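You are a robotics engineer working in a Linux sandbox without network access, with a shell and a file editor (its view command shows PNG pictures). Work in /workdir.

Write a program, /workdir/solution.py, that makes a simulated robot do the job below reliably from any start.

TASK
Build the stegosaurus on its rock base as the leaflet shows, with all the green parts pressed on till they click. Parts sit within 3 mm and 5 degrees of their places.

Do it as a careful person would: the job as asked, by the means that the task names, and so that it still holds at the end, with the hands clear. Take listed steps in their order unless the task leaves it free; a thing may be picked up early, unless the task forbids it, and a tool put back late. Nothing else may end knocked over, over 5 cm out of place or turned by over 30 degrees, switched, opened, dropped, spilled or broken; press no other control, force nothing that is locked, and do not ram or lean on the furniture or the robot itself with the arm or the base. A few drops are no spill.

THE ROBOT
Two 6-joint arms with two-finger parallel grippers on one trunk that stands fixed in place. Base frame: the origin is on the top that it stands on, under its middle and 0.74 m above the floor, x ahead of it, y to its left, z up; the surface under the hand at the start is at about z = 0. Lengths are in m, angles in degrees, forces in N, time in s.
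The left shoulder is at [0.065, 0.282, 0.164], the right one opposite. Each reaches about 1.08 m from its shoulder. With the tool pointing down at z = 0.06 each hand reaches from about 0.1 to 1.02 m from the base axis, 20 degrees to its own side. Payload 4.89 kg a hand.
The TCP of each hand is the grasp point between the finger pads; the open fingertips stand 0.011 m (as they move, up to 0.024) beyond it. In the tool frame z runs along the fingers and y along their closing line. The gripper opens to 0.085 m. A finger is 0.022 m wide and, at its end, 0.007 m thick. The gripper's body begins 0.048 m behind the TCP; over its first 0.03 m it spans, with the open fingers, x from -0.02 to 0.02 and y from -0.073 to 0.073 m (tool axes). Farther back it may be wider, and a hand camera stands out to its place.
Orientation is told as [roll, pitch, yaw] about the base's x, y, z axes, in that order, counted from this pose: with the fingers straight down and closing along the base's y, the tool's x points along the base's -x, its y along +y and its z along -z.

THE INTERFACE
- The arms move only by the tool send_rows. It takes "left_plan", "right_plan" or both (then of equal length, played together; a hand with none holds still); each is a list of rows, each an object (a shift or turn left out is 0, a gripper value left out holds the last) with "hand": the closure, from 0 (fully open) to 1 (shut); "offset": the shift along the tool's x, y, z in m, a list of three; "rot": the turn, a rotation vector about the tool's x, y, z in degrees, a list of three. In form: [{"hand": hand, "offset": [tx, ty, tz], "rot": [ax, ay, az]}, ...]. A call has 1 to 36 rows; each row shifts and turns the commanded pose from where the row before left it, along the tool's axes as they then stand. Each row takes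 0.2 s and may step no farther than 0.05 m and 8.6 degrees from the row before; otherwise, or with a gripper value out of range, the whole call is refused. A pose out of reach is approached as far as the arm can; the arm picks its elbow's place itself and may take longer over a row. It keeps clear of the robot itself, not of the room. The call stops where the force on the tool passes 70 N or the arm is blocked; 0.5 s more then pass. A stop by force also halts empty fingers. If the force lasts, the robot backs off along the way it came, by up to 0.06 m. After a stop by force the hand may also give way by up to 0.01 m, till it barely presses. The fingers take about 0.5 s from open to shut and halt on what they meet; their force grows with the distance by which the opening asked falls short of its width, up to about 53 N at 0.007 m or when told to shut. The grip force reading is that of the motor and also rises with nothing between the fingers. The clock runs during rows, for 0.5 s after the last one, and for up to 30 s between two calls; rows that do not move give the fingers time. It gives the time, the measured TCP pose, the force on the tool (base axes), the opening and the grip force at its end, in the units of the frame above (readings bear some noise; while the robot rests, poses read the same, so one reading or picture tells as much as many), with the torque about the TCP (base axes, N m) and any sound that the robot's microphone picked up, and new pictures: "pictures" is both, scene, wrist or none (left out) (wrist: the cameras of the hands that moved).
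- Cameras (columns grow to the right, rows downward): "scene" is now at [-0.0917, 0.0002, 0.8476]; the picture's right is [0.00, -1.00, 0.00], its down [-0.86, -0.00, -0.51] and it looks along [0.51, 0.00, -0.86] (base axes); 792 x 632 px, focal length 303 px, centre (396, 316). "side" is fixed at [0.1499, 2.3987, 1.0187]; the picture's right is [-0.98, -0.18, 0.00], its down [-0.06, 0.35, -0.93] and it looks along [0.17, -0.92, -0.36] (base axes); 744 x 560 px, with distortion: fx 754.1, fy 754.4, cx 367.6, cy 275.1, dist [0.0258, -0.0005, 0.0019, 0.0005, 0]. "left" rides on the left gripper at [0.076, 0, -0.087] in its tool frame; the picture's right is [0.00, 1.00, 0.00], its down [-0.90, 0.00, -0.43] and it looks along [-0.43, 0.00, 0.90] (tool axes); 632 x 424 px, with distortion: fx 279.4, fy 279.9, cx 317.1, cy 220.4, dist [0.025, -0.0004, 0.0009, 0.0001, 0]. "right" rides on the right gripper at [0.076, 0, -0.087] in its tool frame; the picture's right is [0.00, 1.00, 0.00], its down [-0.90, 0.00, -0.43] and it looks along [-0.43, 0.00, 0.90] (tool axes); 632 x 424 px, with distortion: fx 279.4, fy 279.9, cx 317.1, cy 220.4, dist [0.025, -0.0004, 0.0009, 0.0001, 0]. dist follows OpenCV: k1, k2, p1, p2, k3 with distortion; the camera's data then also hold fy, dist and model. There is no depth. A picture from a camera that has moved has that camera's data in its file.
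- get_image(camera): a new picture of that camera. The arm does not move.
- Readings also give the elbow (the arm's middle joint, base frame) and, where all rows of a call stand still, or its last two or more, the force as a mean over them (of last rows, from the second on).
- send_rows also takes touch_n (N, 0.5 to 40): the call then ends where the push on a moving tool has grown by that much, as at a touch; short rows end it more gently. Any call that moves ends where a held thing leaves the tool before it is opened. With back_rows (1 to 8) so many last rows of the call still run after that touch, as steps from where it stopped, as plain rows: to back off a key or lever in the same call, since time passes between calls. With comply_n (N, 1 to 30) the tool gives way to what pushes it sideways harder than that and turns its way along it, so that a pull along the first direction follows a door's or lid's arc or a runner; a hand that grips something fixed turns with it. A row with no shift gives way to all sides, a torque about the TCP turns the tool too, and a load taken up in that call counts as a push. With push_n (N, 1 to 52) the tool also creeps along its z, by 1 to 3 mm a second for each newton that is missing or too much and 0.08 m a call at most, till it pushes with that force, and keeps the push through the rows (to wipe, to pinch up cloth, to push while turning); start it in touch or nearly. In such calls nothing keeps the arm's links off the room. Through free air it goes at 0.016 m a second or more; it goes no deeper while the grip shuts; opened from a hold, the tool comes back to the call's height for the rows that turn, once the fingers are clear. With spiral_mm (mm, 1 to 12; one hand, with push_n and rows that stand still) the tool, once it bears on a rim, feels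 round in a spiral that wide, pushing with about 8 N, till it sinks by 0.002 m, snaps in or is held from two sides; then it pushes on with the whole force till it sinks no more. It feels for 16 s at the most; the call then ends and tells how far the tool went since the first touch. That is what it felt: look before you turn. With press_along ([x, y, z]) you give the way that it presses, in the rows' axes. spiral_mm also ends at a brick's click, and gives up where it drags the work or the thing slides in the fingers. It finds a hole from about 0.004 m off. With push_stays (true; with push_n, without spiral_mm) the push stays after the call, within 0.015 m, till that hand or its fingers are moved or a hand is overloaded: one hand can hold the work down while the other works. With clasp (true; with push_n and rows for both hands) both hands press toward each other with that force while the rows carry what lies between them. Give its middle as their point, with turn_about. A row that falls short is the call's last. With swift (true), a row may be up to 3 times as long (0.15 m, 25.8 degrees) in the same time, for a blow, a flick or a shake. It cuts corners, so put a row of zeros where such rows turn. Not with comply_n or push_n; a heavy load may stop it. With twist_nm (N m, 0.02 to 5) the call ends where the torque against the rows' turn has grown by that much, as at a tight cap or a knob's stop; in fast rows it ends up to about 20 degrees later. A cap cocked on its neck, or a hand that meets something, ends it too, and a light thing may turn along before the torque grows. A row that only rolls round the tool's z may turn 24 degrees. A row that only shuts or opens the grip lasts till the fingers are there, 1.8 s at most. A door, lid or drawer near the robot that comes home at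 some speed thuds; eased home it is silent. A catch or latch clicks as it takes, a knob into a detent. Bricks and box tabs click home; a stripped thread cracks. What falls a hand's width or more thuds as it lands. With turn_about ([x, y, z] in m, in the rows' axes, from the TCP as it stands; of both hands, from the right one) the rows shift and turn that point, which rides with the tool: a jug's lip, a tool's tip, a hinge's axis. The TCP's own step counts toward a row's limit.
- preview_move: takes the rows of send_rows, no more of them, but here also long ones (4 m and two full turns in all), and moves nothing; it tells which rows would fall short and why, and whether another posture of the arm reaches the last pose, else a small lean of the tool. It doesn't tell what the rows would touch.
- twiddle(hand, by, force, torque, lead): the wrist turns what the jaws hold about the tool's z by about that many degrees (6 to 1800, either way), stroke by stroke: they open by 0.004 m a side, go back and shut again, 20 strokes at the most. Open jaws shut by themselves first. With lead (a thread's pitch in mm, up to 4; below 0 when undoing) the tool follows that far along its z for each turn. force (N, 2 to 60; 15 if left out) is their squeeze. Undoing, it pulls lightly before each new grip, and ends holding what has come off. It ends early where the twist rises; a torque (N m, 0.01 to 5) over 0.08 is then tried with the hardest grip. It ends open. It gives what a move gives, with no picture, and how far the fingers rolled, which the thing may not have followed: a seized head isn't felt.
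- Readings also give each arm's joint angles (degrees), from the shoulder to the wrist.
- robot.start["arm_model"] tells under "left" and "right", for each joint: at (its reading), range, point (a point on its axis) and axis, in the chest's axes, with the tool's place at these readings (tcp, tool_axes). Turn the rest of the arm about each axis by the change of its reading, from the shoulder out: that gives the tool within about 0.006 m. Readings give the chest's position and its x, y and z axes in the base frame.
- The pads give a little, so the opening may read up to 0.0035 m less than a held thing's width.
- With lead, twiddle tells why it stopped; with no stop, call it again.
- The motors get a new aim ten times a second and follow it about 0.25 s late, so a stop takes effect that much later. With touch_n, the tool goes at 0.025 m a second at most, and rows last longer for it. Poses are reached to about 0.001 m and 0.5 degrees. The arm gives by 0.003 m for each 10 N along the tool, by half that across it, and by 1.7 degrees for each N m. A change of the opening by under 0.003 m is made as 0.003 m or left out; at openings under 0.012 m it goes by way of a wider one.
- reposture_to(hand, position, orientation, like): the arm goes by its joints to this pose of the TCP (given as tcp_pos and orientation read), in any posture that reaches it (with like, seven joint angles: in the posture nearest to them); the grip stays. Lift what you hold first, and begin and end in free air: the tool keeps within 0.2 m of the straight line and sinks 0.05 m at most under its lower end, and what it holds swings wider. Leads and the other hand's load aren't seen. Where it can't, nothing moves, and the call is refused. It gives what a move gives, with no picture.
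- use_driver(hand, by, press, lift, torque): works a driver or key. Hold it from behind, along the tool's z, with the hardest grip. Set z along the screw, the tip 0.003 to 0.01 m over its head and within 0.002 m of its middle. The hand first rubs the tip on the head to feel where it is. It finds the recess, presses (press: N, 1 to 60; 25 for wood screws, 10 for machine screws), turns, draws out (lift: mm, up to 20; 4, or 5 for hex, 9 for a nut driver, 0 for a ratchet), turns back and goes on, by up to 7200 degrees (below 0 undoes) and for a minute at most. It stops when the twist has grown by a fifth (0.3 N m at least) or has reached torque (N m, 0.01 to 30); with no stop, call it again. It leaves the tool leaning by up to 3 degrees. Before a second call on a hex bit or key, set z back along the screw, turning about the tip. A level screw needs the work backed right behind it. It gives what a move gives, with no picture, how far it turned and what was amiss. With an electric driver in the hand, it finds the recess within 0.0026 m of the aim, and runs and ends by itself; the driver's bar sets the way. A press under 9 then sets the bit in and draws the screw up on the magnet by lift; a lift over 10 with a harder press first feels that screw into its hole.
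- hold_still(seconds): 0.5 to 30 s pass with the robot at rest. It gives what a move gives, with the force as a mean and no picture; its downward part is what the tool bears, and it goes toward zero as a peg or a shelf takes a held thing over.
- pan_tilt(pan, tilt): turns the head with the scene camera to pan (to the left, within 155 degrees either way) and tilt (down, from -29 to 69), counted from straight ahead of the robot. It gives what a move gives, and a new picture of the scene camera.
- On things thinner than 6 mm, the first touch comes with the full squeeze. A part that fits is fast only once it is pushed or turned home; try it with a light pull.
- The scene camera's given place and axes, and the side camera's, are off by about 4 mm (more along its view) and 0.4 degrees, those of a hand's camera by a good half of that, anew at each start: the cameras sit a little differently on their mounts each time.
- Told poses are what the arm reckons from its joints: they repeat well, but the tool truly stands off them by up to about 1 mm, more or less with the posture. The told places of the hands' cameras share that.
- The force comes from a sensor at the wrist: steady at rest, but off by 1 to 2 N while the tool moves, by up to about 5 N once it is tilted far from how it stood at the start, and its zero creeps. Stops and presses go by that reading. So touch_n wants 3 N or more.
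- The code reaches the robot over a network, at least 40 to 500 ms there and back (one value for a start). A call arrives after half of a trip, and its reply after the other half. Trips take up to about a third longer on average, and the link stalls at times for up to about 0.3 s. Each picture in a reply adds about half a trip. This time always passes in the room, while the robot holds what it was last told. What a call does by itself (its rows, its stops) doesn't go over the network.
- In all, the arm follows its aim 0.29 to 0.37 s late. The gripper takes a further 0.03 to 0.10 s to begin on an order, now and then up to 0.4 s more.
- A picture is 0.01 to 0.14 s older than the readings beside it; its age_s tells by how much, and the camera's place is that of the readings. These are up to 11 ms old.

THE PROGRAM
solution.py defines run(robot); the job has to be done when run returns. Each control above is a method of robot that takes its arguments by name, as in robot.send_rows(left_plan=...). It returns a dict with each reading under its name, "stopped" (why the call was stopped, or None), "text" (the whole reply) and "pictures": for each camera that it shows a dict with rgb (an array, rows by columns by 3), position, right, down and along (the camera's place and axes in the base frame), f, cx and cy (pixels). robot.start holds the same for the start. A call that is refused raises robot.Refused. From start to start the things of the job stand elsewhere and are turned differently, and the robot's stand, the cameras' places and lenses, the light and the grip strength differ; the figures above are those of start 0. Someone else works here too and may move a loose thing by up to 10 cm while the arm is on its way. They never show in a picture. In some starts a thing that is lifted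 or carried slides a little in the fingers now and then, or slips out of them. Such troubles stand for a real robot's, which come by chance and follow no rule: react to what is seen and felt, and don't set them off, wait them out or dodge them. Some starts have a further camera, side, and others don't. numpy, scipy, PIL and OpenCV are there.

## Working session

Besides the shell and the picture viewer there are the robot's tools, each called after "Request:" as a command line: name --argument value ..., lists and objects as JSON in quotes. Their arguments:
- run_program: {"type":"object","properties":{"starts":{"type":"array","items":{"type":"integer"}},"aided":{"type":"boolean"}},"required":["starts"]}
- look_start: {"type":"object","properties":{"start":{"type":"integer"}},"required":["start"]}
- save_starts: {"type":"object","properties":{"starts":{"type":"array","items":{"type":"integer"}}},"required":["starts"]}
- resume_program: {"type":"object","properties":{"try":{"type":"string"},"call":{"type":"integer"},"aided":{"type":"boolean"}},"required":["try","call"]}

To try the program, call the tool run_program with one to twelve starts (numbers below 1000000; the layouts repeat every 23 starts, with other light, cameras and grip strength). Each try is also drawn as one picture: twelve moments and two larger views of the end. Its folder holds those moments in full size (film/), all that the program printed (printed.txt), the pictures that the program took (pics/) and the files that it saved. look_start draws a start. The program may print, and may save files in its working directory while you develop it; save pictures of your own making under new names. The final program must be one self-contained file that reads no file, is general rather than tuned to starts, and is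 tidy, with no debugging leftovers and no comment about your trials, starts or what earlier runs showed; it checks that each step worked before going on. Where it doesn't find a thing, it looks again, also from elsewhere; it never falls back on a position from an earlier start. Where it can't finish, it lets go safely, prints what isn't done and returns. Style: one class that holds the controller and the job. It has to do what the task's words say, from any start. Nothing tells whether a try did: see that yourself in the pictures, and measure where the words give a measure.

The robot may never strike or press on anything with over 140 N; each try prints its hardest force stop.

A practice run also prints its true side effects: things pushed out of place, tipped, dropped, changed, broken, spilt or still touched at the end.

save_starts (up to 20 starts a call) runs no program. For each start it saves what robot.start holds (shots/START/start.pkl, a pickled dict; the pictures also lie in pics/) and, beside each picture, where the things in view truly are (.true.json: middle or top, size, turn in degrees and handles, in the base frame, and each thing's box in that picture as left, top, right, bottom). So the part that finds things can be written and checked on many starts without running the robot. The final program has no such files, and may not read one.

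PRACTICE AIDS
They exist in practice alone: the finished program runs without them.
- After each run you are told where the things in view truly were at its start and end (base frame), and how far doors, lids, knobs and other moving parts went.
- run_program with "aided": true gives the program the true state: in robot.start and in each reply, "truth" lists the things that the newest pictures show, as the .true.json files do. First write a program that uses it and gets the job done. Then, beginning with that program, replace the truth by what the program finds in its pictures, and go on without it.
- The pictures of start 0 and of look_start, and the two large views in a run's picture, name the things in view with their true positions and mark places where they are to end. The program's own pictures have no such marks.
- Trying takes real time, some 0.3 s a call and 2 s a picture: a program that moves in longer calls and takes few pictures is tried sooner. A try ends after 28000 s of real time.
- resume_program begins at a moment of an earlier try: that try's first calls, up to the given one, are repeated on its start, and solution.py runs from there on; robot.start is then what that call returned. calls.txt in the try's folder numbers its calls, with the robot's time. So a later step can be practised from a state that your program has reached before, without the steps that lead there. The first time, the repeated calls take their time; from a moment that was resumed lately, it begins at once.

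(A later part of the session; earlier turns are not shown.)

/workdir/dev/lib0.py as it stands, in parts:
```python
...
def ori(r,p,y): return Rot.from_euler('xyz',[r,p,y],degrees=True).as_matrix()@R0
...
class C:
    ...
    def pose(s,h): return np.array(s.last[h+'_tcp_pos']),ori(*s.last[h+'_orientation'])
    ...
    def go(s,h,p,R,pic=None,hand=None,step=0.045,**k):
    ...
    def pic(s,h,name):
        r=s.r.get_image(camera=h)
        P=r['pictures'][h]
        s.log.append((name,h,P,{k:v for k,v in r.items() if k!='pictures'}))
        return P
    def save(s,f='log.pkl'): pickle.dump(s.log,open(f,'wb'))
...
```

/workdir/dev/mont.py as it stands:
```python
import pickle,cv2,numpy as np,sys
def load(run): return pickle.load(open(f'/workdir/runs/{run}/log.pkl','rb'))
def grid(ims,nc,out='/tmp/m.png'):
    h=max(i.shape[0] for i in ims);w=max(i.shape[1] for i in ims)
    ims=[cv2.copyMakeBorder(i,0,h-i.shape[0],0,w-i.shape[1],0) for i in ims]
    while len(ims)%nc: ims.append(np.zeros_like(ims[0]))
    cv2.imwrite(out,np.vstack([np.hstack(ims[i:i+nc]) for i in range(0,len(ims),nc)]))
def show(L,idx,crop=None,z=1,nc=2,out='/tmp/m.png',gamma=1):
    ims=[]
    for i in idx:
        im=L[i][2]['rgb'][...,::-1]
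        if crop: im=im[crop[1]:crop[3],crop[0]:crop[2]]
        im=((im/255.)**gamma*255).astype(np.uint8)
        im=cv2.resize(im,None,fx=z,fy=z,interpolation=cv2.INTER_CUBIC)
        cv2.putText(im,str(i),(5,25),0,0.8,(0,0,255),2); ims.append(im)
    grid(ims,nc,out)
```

View /tmp/m.png

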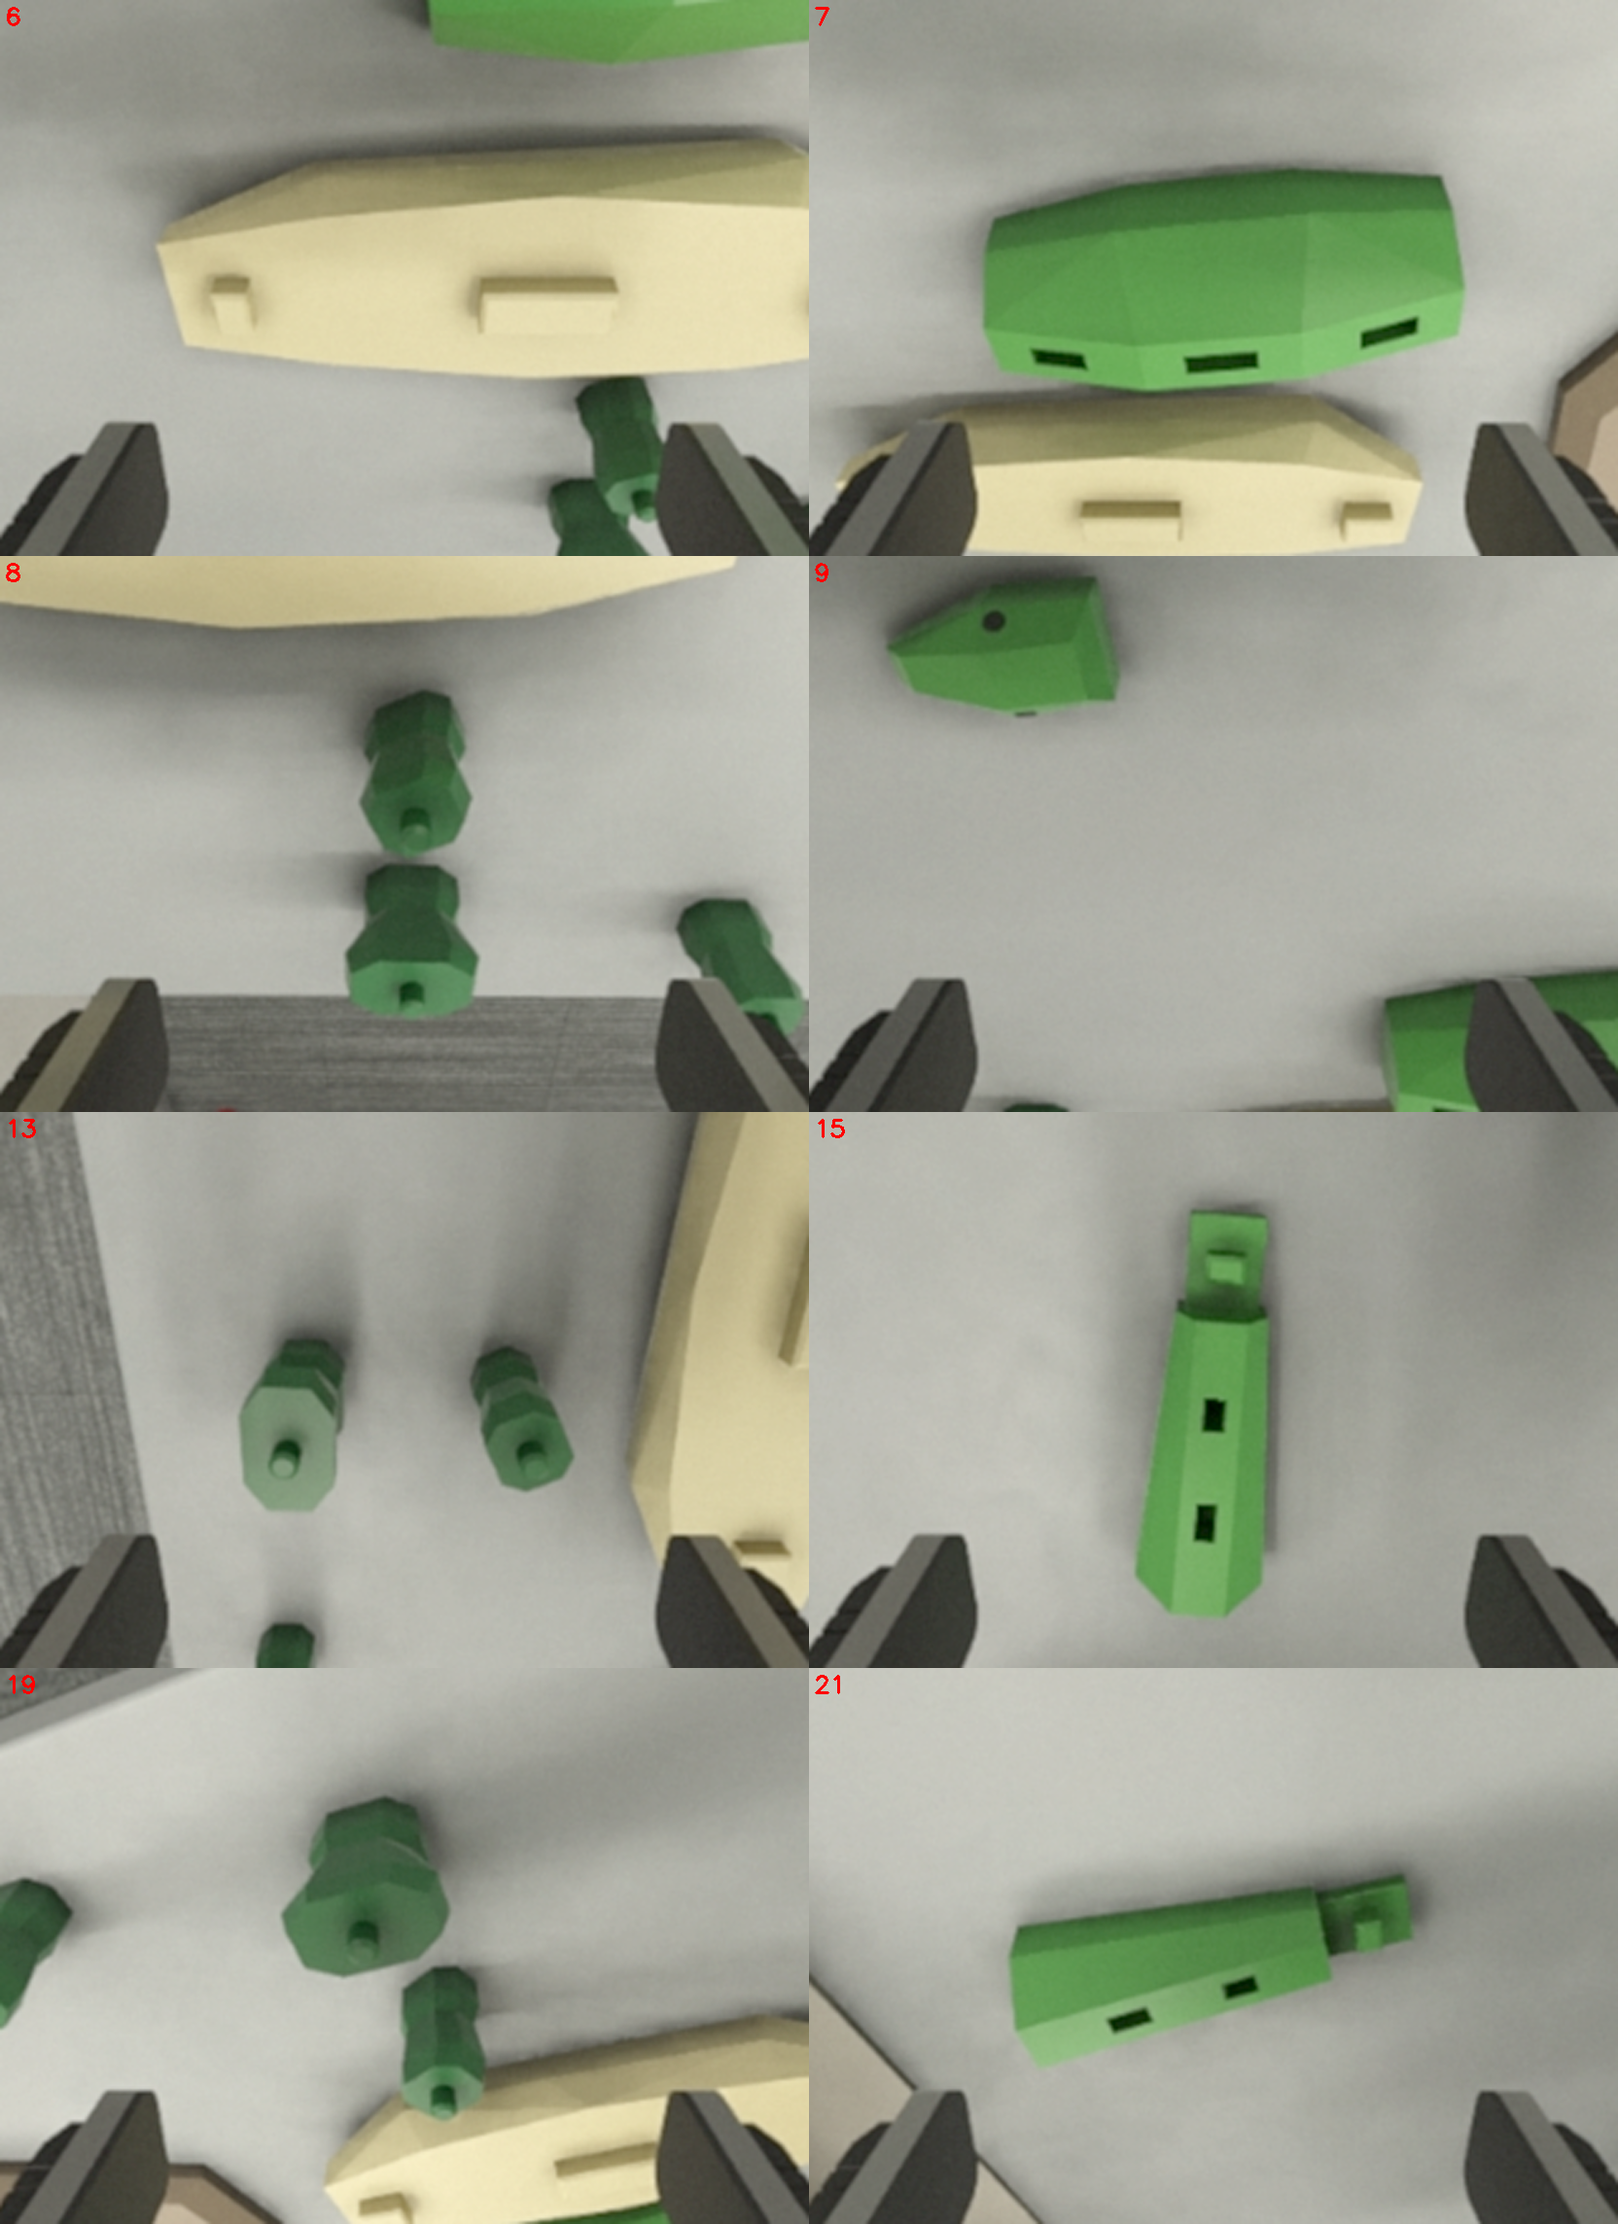

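View /tmp/a.png

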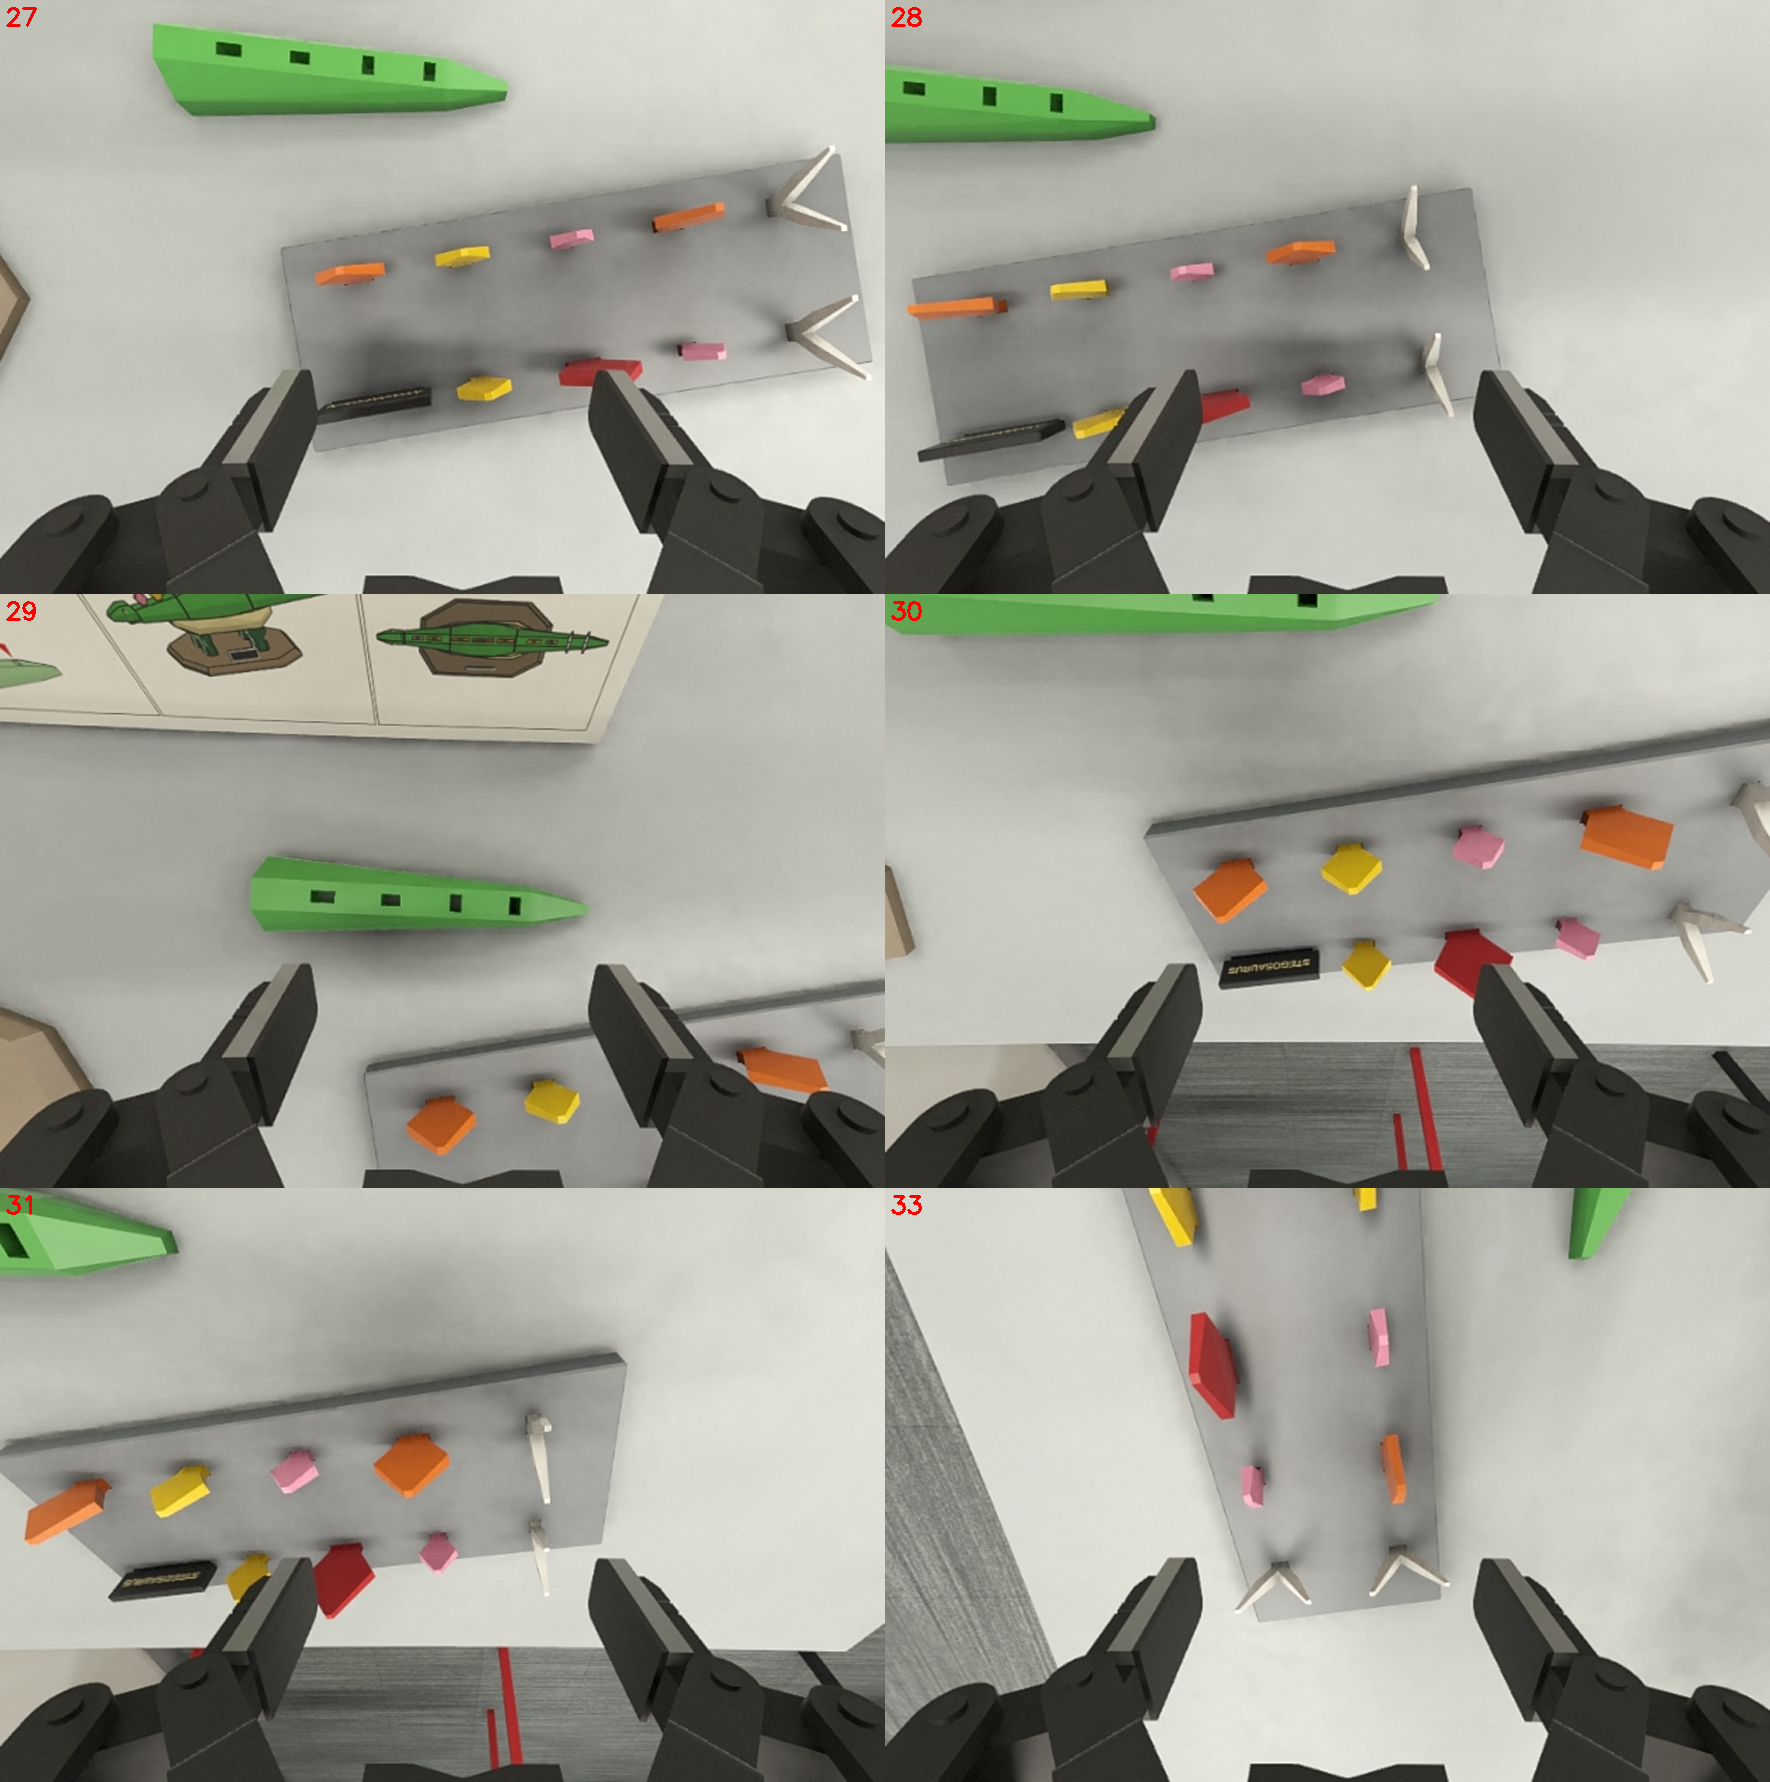

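```bash
cd /workdir
python3 - <<'E'
import sys;sys.path.insert(0,'dev')
from mont import *
L=load('005_start0')
def bp(P,uv,z):
    K=np.array([[P['f'],0,P['cx']],[0,P['fy'],P['cy']],[0,0,1]])
    n=cv2.undistortPoints(np.array(uv,float).reshape(-1,1,2),K,P['dist']).reshape(-1,2)
    d=n[:,:1]*P['right']+n[:,1:]*P['down']+P['along']
    return P['position']+d*((z-P['position'][2])/d[:,2])[:,None]
for i,seed in ((4,(290,210)),(29,(280,215)),(5,(330,225)),(2,(300,215))):
    P=L[i][2]; im=P['rgb'].astype(int)
    m=(im[...,1]-np.maximum(im[...,0],im[...,2])>12).astype(np.uint8)
    n,lab=cv2.connectedComponents(m); v,u=np.nonzero(lab==lab[seed[1],seed[0]])
    X=bp(P,np.c_[u,v],0.004)[:,:2]; c=X.mean(0); w,V=np.linalg.eigh(np.cov(X.T)); a=V[:,1]*np.sign(V[1,1]); b=np.array([-a[1],a[0]])
    print(L[i][0],c,np.degrees(np.arctan2(a[1],a[0])),((X-c)@a).min(),((X-c)@a).max(),((X-c)@b).min(),((X-c)@b).max())
E
cat dev/lib0.py > solution.py; cat >> solution.py <<'E'
def run(robot):
    c=C(robot)
    for h,p in (('right',[0.36,-0.33,0.06]),('left',[0.63,0.05,0.06])):
        c.go(h,[p[0],p[1],0.15],ori(0,0,0)); c.go(h,p,ori(0,0,0))
        for cl in ((0,0.2,0.4,0.6,0.8,0.9,1.0) if h=='right' else (0.5,1.0)):
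            c.last=robot.send_rows(**{h+'_plan':[{'hand':cl}]})
            c.go(h,[p[0],p[1],0.03],ori(0,0,0))
            c.pic(h,'f%.1f'%cl)
            r=c.last=robot.send_rows(**{h+'_plan':[{'offset':[0,0,0.001]}]*24},touch_n=3)
            print('T',cl,r[h+'_opening'],r[h+'_grasp_force'],r[h+'_tcp_pos'],r[h+'_wrist_force'],r['stopped'])
            if cl==1: print(r['text'])
            c.go(h,[p[0],p[1],0.04],ori(0,0,0))
        c.go(h,[p[0],p[1],0.15],ori(0,0,0))
    c.save()
E
```

```text
head [ 0.31234813 -0.43970963] 97.86680355415106 -0.027284808213012688 0.021180952488087004 -0.012983920392932674 0.013039054175631282
tail [0.4236162  0.18412023] 87.37149090419577 -0.0710110437302357 0.09841807184769118 -0.01905074451361727 0.01929361961614166
neck [ 0.25608721 -0.23501221] 85.35977087775801 -0.05955470032886956 0.04758056994660779 -0.01938156497825927 0.019258585888875968
back [ 0.44969841 -0.28367504] 96.42901535850959 -0.06360201610354863 0.06352306634034692 -0.02656436426604826 0.02655221908659101
```

Request:
run_program --starts '[0]'

```text
start 0: the program ran to its end; ended at 63 s after 51 calls; force stops 0; side effects: none; picture: runs/006_start0/film.png
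truly, at the start (base frame, m): rock base middle [0.516, -0.071, 0.011], turned 69.0 degrees; model belly middle [0.529, -0.34, 0.016], turned 89.0 degrees; red back plate middle [0.563, 0.315, 0.03], turned 100.0 degrees; orange back plate middle [0.521, 0.206, 0.026], turned 100.0 degrees; orange back plate middle [0.496, 0.354, 0.026], turned 100.0 degrees; yellow back plate middle [0.572, 0.266, 0.023], turned 100.0 degrees; pink back plate middle [0.504, 0.305, 0.02], turned 100.0 degrees; yellow back plate middle [0.512, 0.256, 0.023], turned 100.0 degrees; pink back plate middle [0.555, 0.364, 0.02], turned 100.0 degrees; tail spike middle [0.487, 0.404, 0.024], turned 100.0 degrees; tail spike middle [0.547, 0.413, 0.024], turned 100.0 degrees; title plaque middle [0.58, 0.216, 0.018], turned 100.0 degrees; thin leg middle [0.652, -0.187, 0.022], turned 89.0 degrees; thin leg middle [0.589, -0.277, 0.022], turned 115.0 degrees; thick leg middle [0.642, -0.277, 0.022], turned 88.0 degrees; thick leg middle [0.51, -0.467, 0.022], turned 90.0 degrees
truly, at the end (base frame, m): rock base middle [0.516, -0.071, 0.011], turned 69.0 degrees; model belly middle [0.529, -0.34, 0.016], turned 89.0 degrees; red back plate middle [0.563, 0.315, 0.03], turned 100.0 degrees; orange back plate middle [0.521, 0.206, 0.026], turned 100.0 degrees; yellow back plate middle [0.572, 0.266, 0.023], turned 100.0 degrees; yellow back plate middle [0.512, 0.256, 0.023], turned 100.0 degrees; tail spike middle [0.487, 0.404, 0.024], turned 100.0 degrees; tail spike middle [0.547, 0.413, 0.024], turned 100.0 degrees; title plaque middle [0.58, 0.216, 0.018], turned 100.0 degrees; thin leg middle [0.652, -0.187, 0.022], turned 89.0 degrees; thin leg middle [0.589, -0.277, 0.022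], turned 115.0 degrees; thick leg middle [0.642, -0.277, 0.022], turned 88.0 degrees; thick leg middle [0.51, -0.467, 0.022], turned 90.0 degrees; model back middle [0.45, -0.283, 0.019], turned 97.0 degrees; model neck middle [0.255, -0.244, 0.014], turned 86.0 degrees; model tail middle [0.424, 0.2, 0.014], turned 88.0 degrees
.33  0.04] [0. 0. 0.] -> [0.3593, -0.3295, 0.0396] [0.0, -0.1, 0.0] [-8.6, -9.1, 0.0, 149.5, 140.4, 90.0, -8.6] 45.0
right [ 0.36 -0.33  0.15] [0. 0. 0.] -> [0.3603, -0.3301, 0.1503] [0.0, 0.1, 0.0] [-8.6, -24.2, 0.0, 138.2, 113.9, 90.0, -8.6] 46.3
left [0.63 0.05 0.15] [0. 0. 0.] -> [0.6303, 0.0498, 0.15] [0.1, 0.0, 0.0] [21.7, 28.5, 0.0, 83.2, 111.7, 90.1, 21.7] 48.4
left [0.63 0.05 0.06] [0. 0. 0.] -> [0.6302, 0.0495, 0.0604] [0.0, 0.0, 0.0] [21.6, 34.0, 0.0, 89.0, 123.0, 90.0, 21.7] 49.7
left [0.63 0.05 0.03] [0. 0. 0.] -> [0.6299, 0.0505, 0.0308] [0.0, 0.0, 0.0] [21.6, 36.2, 0.0, 90.4, 126.7, 90.0, 21.6] 52.0
T 0.5 0.042 0.2 [0.63, 0.0504, 0.022] [0.1, -0.1, 1.0] stopped in row 11 (left hand): the force on the tool changed by as much as was asked; the commanded pose now lies on the row's line, as far along as the tool got
left [0.63 0.05 0.04] [0. 0. 0.] -> [0.6296, 0.0503, 0.0401] [0.0, -0.1, 0.0] [21.6, 35.5, 0.0, 90.1, 125.6, 90.0, 21.6] 55.8
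left [0.63 0.05 0.03] [0. 0. 0.] -> [0.63, 0.0503, 0.03] [0.0, 0.0, 0.0] [21.6, 36.3, 0.0, 90.4, 126.8, 90.0, 21.6] 58.5
T 1.0 0.0 42.3 [0.6301, 0.0501, 0.0239] [0.4, -0.3, 0.9] stopped in row 8 (left hand): the force on the tool changed by as much as was asked; the commanded pose now lies on the row's line, as far along as the tool got
time: 60.9
left_tcp_pos: [0.6301, 0.0501, 0.0239]
left_orientation: [0.0, 0.0, 0.0]
left_wrist_force: [0.4, -0.3, 0.9]
left_ft_torque: [0.04, 0.03, 0.0]
left_opening: 0.0
left_grasp_force: 42.3
left_joint angles: [21.6, 36.8, 0.0, 90.6, 127.5, 90.0, 21.6]
left_elbow: [0.2939, 0.3199, 0.5041]
right_tcp_pos: [0.3606, -0.3301, 0.1503]
right_orientation: [0.0, 0.2, 0.0]
right_wrist_force: [0.4, 0.0, 0.1]
right_ft_torque: [0.01, 0.05, -0.01]
right_opening: 0.0
right_grasp_force: 42.1
right_joint angles: [-8.6, -24.1, 0.0, 138.1, 113.8, 90.0, -8.6]
right_elbow: [-0.111, -0.3871, 0.5517]
left joints allow a turn about the tool's z of: [190.0, -150.0]
chest position: [-0.0, 0.0002, 0.1641]
chest axes: [[1.0, 0.0, 0.0], [0.0, 1.0, 0.0], [0.0, 0.0, 1.0]]
head pan, tilt: [0.2, 59.1]
stopped in row 8 (left hand): the force on the tool changed by as much as was asked; the commanded pose now lies on the row's line, as far along as the tool got
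left [0.63 0.05 0.04] [0. 0. 0.] -> [0.6301, 0.0503, 0.0398] [0.0, -0.1, 0.0] [21.6, 35.5, 0.0, 90.1, 125.7, 90.0, 21.6] 61.8
left [0.63 0.05 0.15] [0. 0. 0.] -> [0.6298, 0.0497, 0.1502] [0.0, -0.1, 0.0] [21.6, 28.4, 0.0, 83.5, 111.9, 90.0, 21.7] 63.1
```

```bash
cd /workdir; grep '^T' runs/006_start0/printed.txt
```

```text
T 0 0.0852 0.1 [0.3602, -0.3302, 0.0108] [0.0, -0.4, 0.5] stopped in row 22 (right hand): the force on the tool changed by as much as was asked; the commanded pose now lies on the row's line, as far along as the tool got
T 0.2 0.068 0.5 [0.3602, -0.3299, 0.0168] [0.0, 0.0, 0.5] stopped in row 16 (right hand): the force on the tool changed by as much as was asked; the commanded pose now lies on the row's line, as far along as the tool got
T 0.4 0.0512 0.0 [0.3598, -0.3296, 0.0207] [0.3, -0.1, 0.0] stopped in row 12 (right hand): the force on the tool changed by as much as was asked; the commanded pose now lies on the row's line, as far along as the tool got
T 0.6 0.034 0.0 [0.3599, -0.3297, 0.0233] [0.2, -0.2, 0.4] stopped in row 9 (right hand): the force on the tool changed by as much as was asked; the commanded pose now lies on the row's line, as far along as the tool got
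T 0.8 0.0172 0.0 [0.36, -0.3306, 0.0241] [0.3, -0.3, 0.8] stopped in row 8 (right hand): the force on the tool changed by as much as was asked; the commanded pose now lies on the row's line, as far along as the tool got
T 0.9 0.0083 0.1 [0.3605, -0.3306, 0.0243] [0.0, 0.1, 1.0] stopped in row 8 (right hand): the force on the tool changed by as much as was asked; the commanded pose now lies on the row's line, as far along as the tool got
T 1.0 0.0 42.4 [0.3601, -0.3305, 0.0238] [0.6, 0.4, 0.6] stopped in row 8 (right hand): the force on the tool changed by as much as was asked; the commanded pose now lies on the row's line, as far along as the tool got
T 0.5 0.042 0.2 [0.63, 0.0504, 0.022] [0.1, -0.1, 1.0] stopped in row 11 (left hand): the force on the tool changed by as much as was asked; the commanded pose now lies on the row's line, as far along as the tool got
T 1.0 0.0 42.3 [0.6301, 0.0501, 0.0239] [0.4, -0.3, 0.9] stopped in row 8 (left hand): the force on the tool changed by as much as was asked; the commanded pose now lies on the row's line, as far along as the tool got
```

```bash
cd /workdir
cat dev/lib0.py > solution.py; cat >> solution.py <<'E'
def ext(w): return np.interp(w,[0,.008,.017,.034,.042,.051,.068,.085],[.024,.0243,.0241,.0233,.022,.0207,.0168,.0108])
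def Rz(a): return Rot.from_euler('z',a,degrees=True).as_matrix()
def run(robot):
    c=C(robot)
    def say(h): print('   ',c.last[h+'_opening'],c.last[h+'_grasp_force'],c.last[h+'_wrist_force'],[l for l in c.last['text'].split('\n') if 'sound' in l or 'hear' in l])
    def grip(h,v): c.last=robot.send_rows(**{h+'_plan':[{'hand':v}]}); say(h)
    def show(h,name,x,y,yaw,w,tip,dist,deep):
        o='left' if h=='right' else 'right'; sg=1 if h=='right' else -1
        c.go(o,[0.5,0.33*sg,0.42],ori(0,0,0))
        c.go(h,[x,y,0.3],ori(0,0,0)); c.go(h,[x,y,0.12],ori(0,0,yaw),hand=1-min(w+0.018,0.085)/0.085)
        c.pic(h,name+'_pre')
        z=tip+ext(w)
        c.go(h,[x,y,z+0.03],ori(0,0,yaw)); c.go(h,[x,y,z],ori(0,0,yaw),step=0.01); grip(h,1); c.pic(h,name+'_held0')
        c.go(h,[x,y,z+0.03],ori(0,0,yaw),step=0.01); say(h)
        c.go(h,[x,y,0.3],ori(0,0,yaw));c.pic(h,name+'_held1')
        P=np.array([0.66,-0.03*sg,0.3])
        c.go(h,[0.6,-0.1*sg,0.3],ori(0,0,0))
        def obs(R,tilt):
            t=P+R[:,2]*deep
            Ro=ori(0,25+tilt,35*sg)
            d=Ro@np.array([-0.22,0,0.975])
            cam=t-dist*d
            c.go(o,cam-Ro@np.array([0.076,0,-0.087]),Ro,pic=name)
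        Rh=ori(0,-90,35*sg)
        c.go(h,P,Rh)
        for roll in (0,45,90,135):
            R=Rh@Rz(roll*sg); c.go(h,P,R)
            if roll==0: obs(R,0)
            else: c.pic(o,name)
        p,Ro=c.pose(o); c.go(o,p+[0,0,0.12],Ro)
        for roll in (90,0):
            R=ori(0,-125,35*sg)@Rz(roll*sg); c.go(h,P,R); 
            if roll==90: obs(R,35)
            else: c.pic(o,name)
        c.go(o,[0.5,0.33*sg,0.46],ori(0,0,0))
        c.go(h,[0.6,-0.1*sg,0.3],ori(0,0,0))
        c.go(h,[x,y,0.3],ori(0,0,yaw));c.pic(h,name+'_held2'); c.go(h,[x,y,z+0.02],ori(0,0,yaw)); c.go(h,[x,y,z],ori(0,0,yaw),step=0.004,touch_n=5); say(h)
        grip(h,1-min(w+0.018,0.085)/0.085); c.go(h,[x,y,0.3],ori(0,0,yaw),hand=None); grip(h,0)
        c.save()
    show('right','back',0.45,-0.283,97,0.052,0.002,0.13,0.01)
    show('right','thin',0.652,-0.187,89,0.017,0.02,0.085,0.03)
E
```

```text
(no output)
```

Request:
run_program --starts '[0]' --aided true

```text
start 0: the program ran to its end; ended at 114 s after 74 calls; force stops 0; side effects: none; picture: runs/007_start0/film.png
truly, at the start (base frame, m): rock base middle [0.516, -0.071, 0.011], turned 69.0 degrees; model belly middle [0.529, -0.34, 0.016], turned 89.0 degrees; red back plate middle [0.563, 0.315, 0.03], turned 100.0 degrees; orange back plate middle [0.521, 0.206, 0.026], turned 100.0 degrees; orange back plate middle [0.496, 0.354, 0.026], turned 100.0 degrees; yellow back plate middle [0.572, 0.266, 0.023], turned 100.0 degrees; pink back plate middle [0.504, 0.305, 0.02], turned 100.0 degrees; yellow back plate middle [0.512, 0.256, 0.023], turned 100.0 degrees; pink back plate middle [0.555, 0.364, 0.02], turned 100.0 degrees; tail spike middle [0.487, 0.404, 0.024], turned 100.0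 degrees; tail spike middle [0.547, 0.413, 0.024], turned 100.0 degrees; title plaque middle [0.58, 0.216, 0.018], turned 100.0 degrees; thin leg middle [0.652, -0.187, 0.022], turned 89.0 degrees; thin leg middle [0.589, -0.277, 0.022], turned 115.0 degrees; thick leg middle [0.642, -0.277, 0.022], turned 88.0 degrees; thick leg middle [0.51, -0.467, 0.022], turned 90.0 degrees
truly, at the end (base frame, m): rock base middle [0.516, -0.071, 0.011], turned 69.0 degrees; model belly middle [0.529, -0.34, 0.016], turned 89.0 degrees; red back plate middle [0.563, 0.315, 0.03], turned 100.0 degrees; orange back plate middle [0.521, 0.206, 0.026], turned 100.0 degrees; orange back plate middle [0.496, 0.354, 0.026], turned 100.0 degrees; yellow back plate middle [0.572, 0.266, 0.023], turned 100.0 degrees; pink back plate middle [0.504, 0.305, 0.02], turned 100.0 degrees; yellow back plate middle [0.512, 0.256, 0.023], turned 100.0 degrees; pink back plate middle [0.555, 0.364, 0.02], turned 100.0 degrees; tail spike middle [0.487, 0.404, 0.024], turned 100.0 degrees; tail spike middle [0.547, 0.413, 0.024], turned 100.0 degrees; title plaque middle [0.58, 0.216, 0.018], turned 100.0 degrees; thin leg middle [0.652, -0.187, 0.022], turned 89.0 degrees; thin leg middle [0.611, -0.267, 0.009], turned 115.0 degrees; thick leg middle [0.644, -0.278, 0.022], turned 86.0 degrees; thick leg middle [0.51, -0.467, 0.022], turned 90.0 degrees
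0.0, 100.7] [15.6, 32.7, 0.0, 112.3, 235.0, 70.7, -0.1] 77.4
left [0.7257 0.016  0.272 ] [ 0. 25. 35.] -> [0.7246, 0.016, 0.2725] [0.1, 24.8, 34.9] [15.5, 52.7, 0.0, 22.7, 58.9, 71.2, 47.6] 80.3
right [ 0.66 -0.03  0.3 ] [ 90. -45. -55.] -> [0.6599, -0.0298, 0.3002] [90.0, -44.9, -55.0] [15.6, 32.8, 0.0, 112.3, 235.0, 70.6, 45.1] 82.4
right [ 0.66 -0.03  0.3 ] [ 90.   0. -55.] -> [0.6599, -0.0297, 0.2998] [89.8, -0.1, -54.9] [15.6, 32.7, 0.0, 112.3, 234.8, 70.5, 89.8] 84.4
right [ 0.66 -0.03  0.3 ] [ 90.  45. -55.] -> [0.6598, -0.0297, 0.3001] [89.7, 45.0, -55.2] [15.6, 32.7, 0.0, 112.3, 234.8, 70.7, 134.9] 86.5
STOP stopped in row 2 (left hand): the arm was blocked (upper arm on something outside); the commanded pose is now the measured one
left [0.725  0.0167 0.3934] [ 0.  24.8 34.9] -> [0.7252, 0.0167, 0.2821] [-0.2, 24.6, 34.9] [15.4, 53.2, 0.0, 20.3, 57.3, 71.2, 47.6] 87.5
STOP stopped in row 8 (right hand): the arm was blocked (forearm on something outside); the commanded pose is now the measured one
right [ 0.66 -0.03  0.3 ] [125.  -0. -55.] -> [0.6548, -0.0232, 0.3233] [122.4, 4.6, -53.4] [18.5, 50.4, 0.0, 95.5, 269.1, 77.2, 103.6] 91.1
STOP stopped in row 2 (left hand): the arm was blocked (upper arm on something outside); the commanded pose is now the measured one
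left [ 0.7007 -0.0015  0.2655] [ 0. 60. 35.] -> [0.7219, 0.0155, 0.2913] [-0.7, 24.9, 34.6] [15.4, 52.8, 0.0, 19.8, 56.5, 70.7, 47.4] 92.0
right [ 0.66 -0.03  0.3 ] [-180.  -55. -145.] -> [0.6611, -0.0285, 0.3021] [174.4, -55.3, -138.2] [17.3, 54.3, 0.0, 92.6, 272.7, 75.5, 14.1] 95.3
left [0.5  0.33 0.46] [0. 0. 0.] -> [0.5013, 0.3308, 0.4573] [-0.1, 0.5, 0.1] [-5.9, -5.8, 0.0, 79.0, 72.7, 89.9, -5.9] 98.1
right [ 0.6 -0.1  0.3] [0. 0. 0.] -> [0.5996, -0.1003, 0.3003] [0.2, -0.1, -0.2] [18.2, 16.5, 0.0, 77.8, 94.5, 89.8, 18.5] 102.0
right [ 0.652 -0.187  0.3  ] [ 0.  0. 89.] -> [0.6524, -0.1871, 0.3001] [-0.3, 0.4, 89.2] [9.5, 17.9, 0.0, 76.0, 94.1, 90.4, -79.7] 105.2
right [ 0.652  -0.187   0.0641] [ 0.  0. 89.] -> [0.6502, -0.1853, 0.064] [0.3, -0.2, 88.9] [9.4, 28.7, 0.0, 97.2, 125.7, 89.7, -79.5] 107.2
right [ 0.652  -0.187   0.0441] [ 0.  0. 89.] -> [0.6521, -0.1876, 0.0445] [-0.1, -0.2, 88.9] [9.2, 30.3, 0.0, 98.3, 128.8, 89.8, -79.7] 109.1
    0.0168 52.7 [0.3, -0.3, -0.5] []
    0.0352 0.0 [0.2, -0.2, 0.0] []
right [ 0.652 -0.187  0.3  ] [ 0.  0. 89.] -> [0.6524, -0.1867, 0.3004] [0.0, 0.3, 88.9] [9.4, 18.1, 0.0, 75.7, 93.7, 90.3, -79.5] 112.2
    0.0852 0.0 [0.4, 0.5, -0.4] []
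```

```bash
cd /workdir; head -32 runs/007_start0/printed.txt | cut -c1-170; python3 - <<'E'
import sys;sys.path.insert(0,'dev')
from mont import *
L=load('007_start0')
show(L,[1,3,4,5,6,7,8,11,13,15,17,18],None,0.95,3,gamma=0.7)
E
```

```text
left [0.5  0.33 0.42] [0. 0. 0.] -> [0.4996, 0.3304, 0.4201] [0.0, -0.2, 0.0] [-5.9, -7.7, 0.0, 86.5, 79.0, 89.9, -5.9] 1.7
right [ 0.45  -0.283  0.3  ] [0. 0. 0.] -> [0.4492, -0.2826, 0.2996] [0.1, -0.2, 0.0] [0.5, -13.7, 0.0, 108.9, 95.4, 89.9, 0.5] 3.1
right [ 0.45  -0.283  0.12 ] [ 0.  0. 97.] -> [0.4503, -0.2831, 0.1206] [0.3, 0.2, 97.0] [0.6, -3.8, 0.0, 128.8, 124.7, 90.3, -96.4] 6.4
right [ 0.45   -0.283   0.0525] [ 0.  0. 97.] -> [0.4498, -0.2827, 0.0521] [0.0, -0.1, 96.9] [0.4, 4.2, 0.0, 134.3, 138.5, 89.9, -96.6] 7.6
right [ 0.45   -0.283   0.0225] [ 0.  0. 97.] -> [0.4503, -0.2836, 0.0228] [0.0, -0.1, 96.9] [0.3, 8.6, 0.0, 136.0, 144.6, 89.9, -96.6] 8.9
    0.0512 52.0 [-0.6, 0.1, 0.3] []
right [ 0.45   -0.283   0.0525] [ 0.  0. 97.] -> [0.4501, -0.2833, 0.0524] [-0.1, -0.1, 96.9] [0.3, 4.2, 0.0, 134.3, 138.5, 89.9, -96.6] 12.4
    0.0512 52.5 [0.1, -0.3, -1.0] []
right [ 0.45  -0.283  0.3  ] [ 0.  0. 97.] -> [0.4506, -0.2824, 0.3006] [0.0, -0.1, 97.4] [0.5, -13.4, 0.0, 108.5, 95.1, 89.9, -96.9] 14.3
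right [ 0.6 -0.1  0.3] [0. 0. 0.] -> [0.5996, -0.1, 0.2977] [-0.2, -0.1, -0.1] [18.4, 16.7, 0.0, 77.9, 94.6, 90.3, 18.5] 17.7
solution.py:63: UserWarning: Gimbal lock detected. Setting third angle to zero since it is not possible to uniquely determine all angles.
  c.go(h,P,Rh)
right [ 0.66 -0.03  0.3 ] [ 35. -90.   0.] -> [0.6601, -0.0302, 0.2998] [-38.0, -89.8, 72.9] [15.6, 32.7, 0.0, 112.3, 234.8, 70.7, -0.2] 20.8
solution.py:65: UserWarning: Gimbal lock detected. Setting third angle to zero since it is not possible to uniquely determine all angles.
  R=Rh@Rz(roll*sg); c.go(h,P,R)
right [ 0.66 -0.03  0.3 ] [ 35. -90.   0.] -> [0.6605, -0.0301, 0.3003] [-18.7, -89.7, 53.6] [15.6, 32.6, 0.0, 112.3, 234.5, 70.7, -0.2] 21.8
STOP stopped in row 9 (left hand): the arm was blocked (upper arm on something outside); the commanded pose is now the measured one
left [0.7171 0.01   0.316 ] [ 0. 25. 35.] -> [0.7054, 0.027, 0.3278] [-0.3, 22.8, 32.9] [15.6, 50.2, 0.0, 18.7, 53.5, 72.9, 46.2] 24.5
right [ 0.66 -0.03  0.3 ] [ 90. -45. -55.] -> [0.6603, -0.0302, 0.2998] [90.1, -45.1, -55.0] [15.6, 32.8, 0.0, 112.2, 235.1, 70.5, 44.9] 26.5
right [ 0.66 -0.03  0.3 ] [ 90.   0. -55.] -> [0.66, -0.0297, 0.2999] [89.8, 0.0, -55.0] [15.6, 32.6, 0.0, 112.3, 234.7, 70.6, 89.9] 28.5
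right [ 0.66 -0.03  0.3 ] [ 90.  45. -55.] -> [0.6601, -0.0302, 0.3001] [90.2, 44.9, -54.8] [15.6, 32.8, 0.0, 112.2, 235.2, 70.5, 135.0] 30.6
STOP stopped in row 2 (left hand): the arm was blocked (upper arm on something outside); the commanded pose is now the measured one
left [0.7053 0.0269 0.449 ] [-0.3 22.8 32.8] -> [0.705, 0.0271, 0.3427] [-0.6, 22.4, 32.7] [15.6, 52.1, 0.0, 12.7, 49.9, 73.0, 46.1] 31.6
STOP stopped in row 8 (left hand): the arm was blocked (upper arm on something outside); the commanded pose is now the measured one
right [ 0.66 -0.03  0.3 ] [125.  -0. -55.] -> [0.6583, -0.0285, 0.3115] [121.9, 5.0, -53.4] [17.8, 51.5, 0.0, 95.6, 269.8, 76.7, 104.2] 34.0
STOP stopped in row 2 (left hand): the arm was blocked (upper arm on something outside); the commanded pose is now the measured one
left [0.7143 0.008  0.2846] [ 0. 60. 35.] -> [0.7037, 0.0263, 0.3489] [-1.0, 22.6, 32.5] [15.6, 52.5, 0.0, 11.0, 48.7, 72.6, 46.0] 34.9
STOP stopped in row 9 (left hand): the arm was blocked (upper arm on something outside); the commanded pose is now the measured one
right [ 0.66 -0.03  0.3 ] [-180.  -55. -145.] -> [0.6572, -0.0274, 0.3163] [138.2, -39.6, -91.7] [18.1, 52.8, 0.0, 93.2, 272.0, 77.2, 48.1] 37.3
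left [0.5  0.33 0.46] [0. 0. 0.] -> [0.4999, 0.3307, 0.4598] [-0.3, 0.0, 0.1] [-6.0, -6.2, 0.0, 79.1, 72.8, 89.7, -6.0] 40.0
right [ 0.6 -0.1  0.3] [0. 0. 0.] -> [0.5996, -0.1007, 0.2989] [-0.3, 0.1, 0.0] [18.4, 16.8, 0.0, 77.6, 94.2, 90.2, 18.4] 43.9
right [ 0.45  -0.283  0.3  ] [ 0.  0. 97.] -> [0.4494, -0.282, 0.2991] [0.0, -0.1, 96.7] [0.5, -13.5, 0.0, 108.8, 95.2, 89.9, -96.2] 47.2
```

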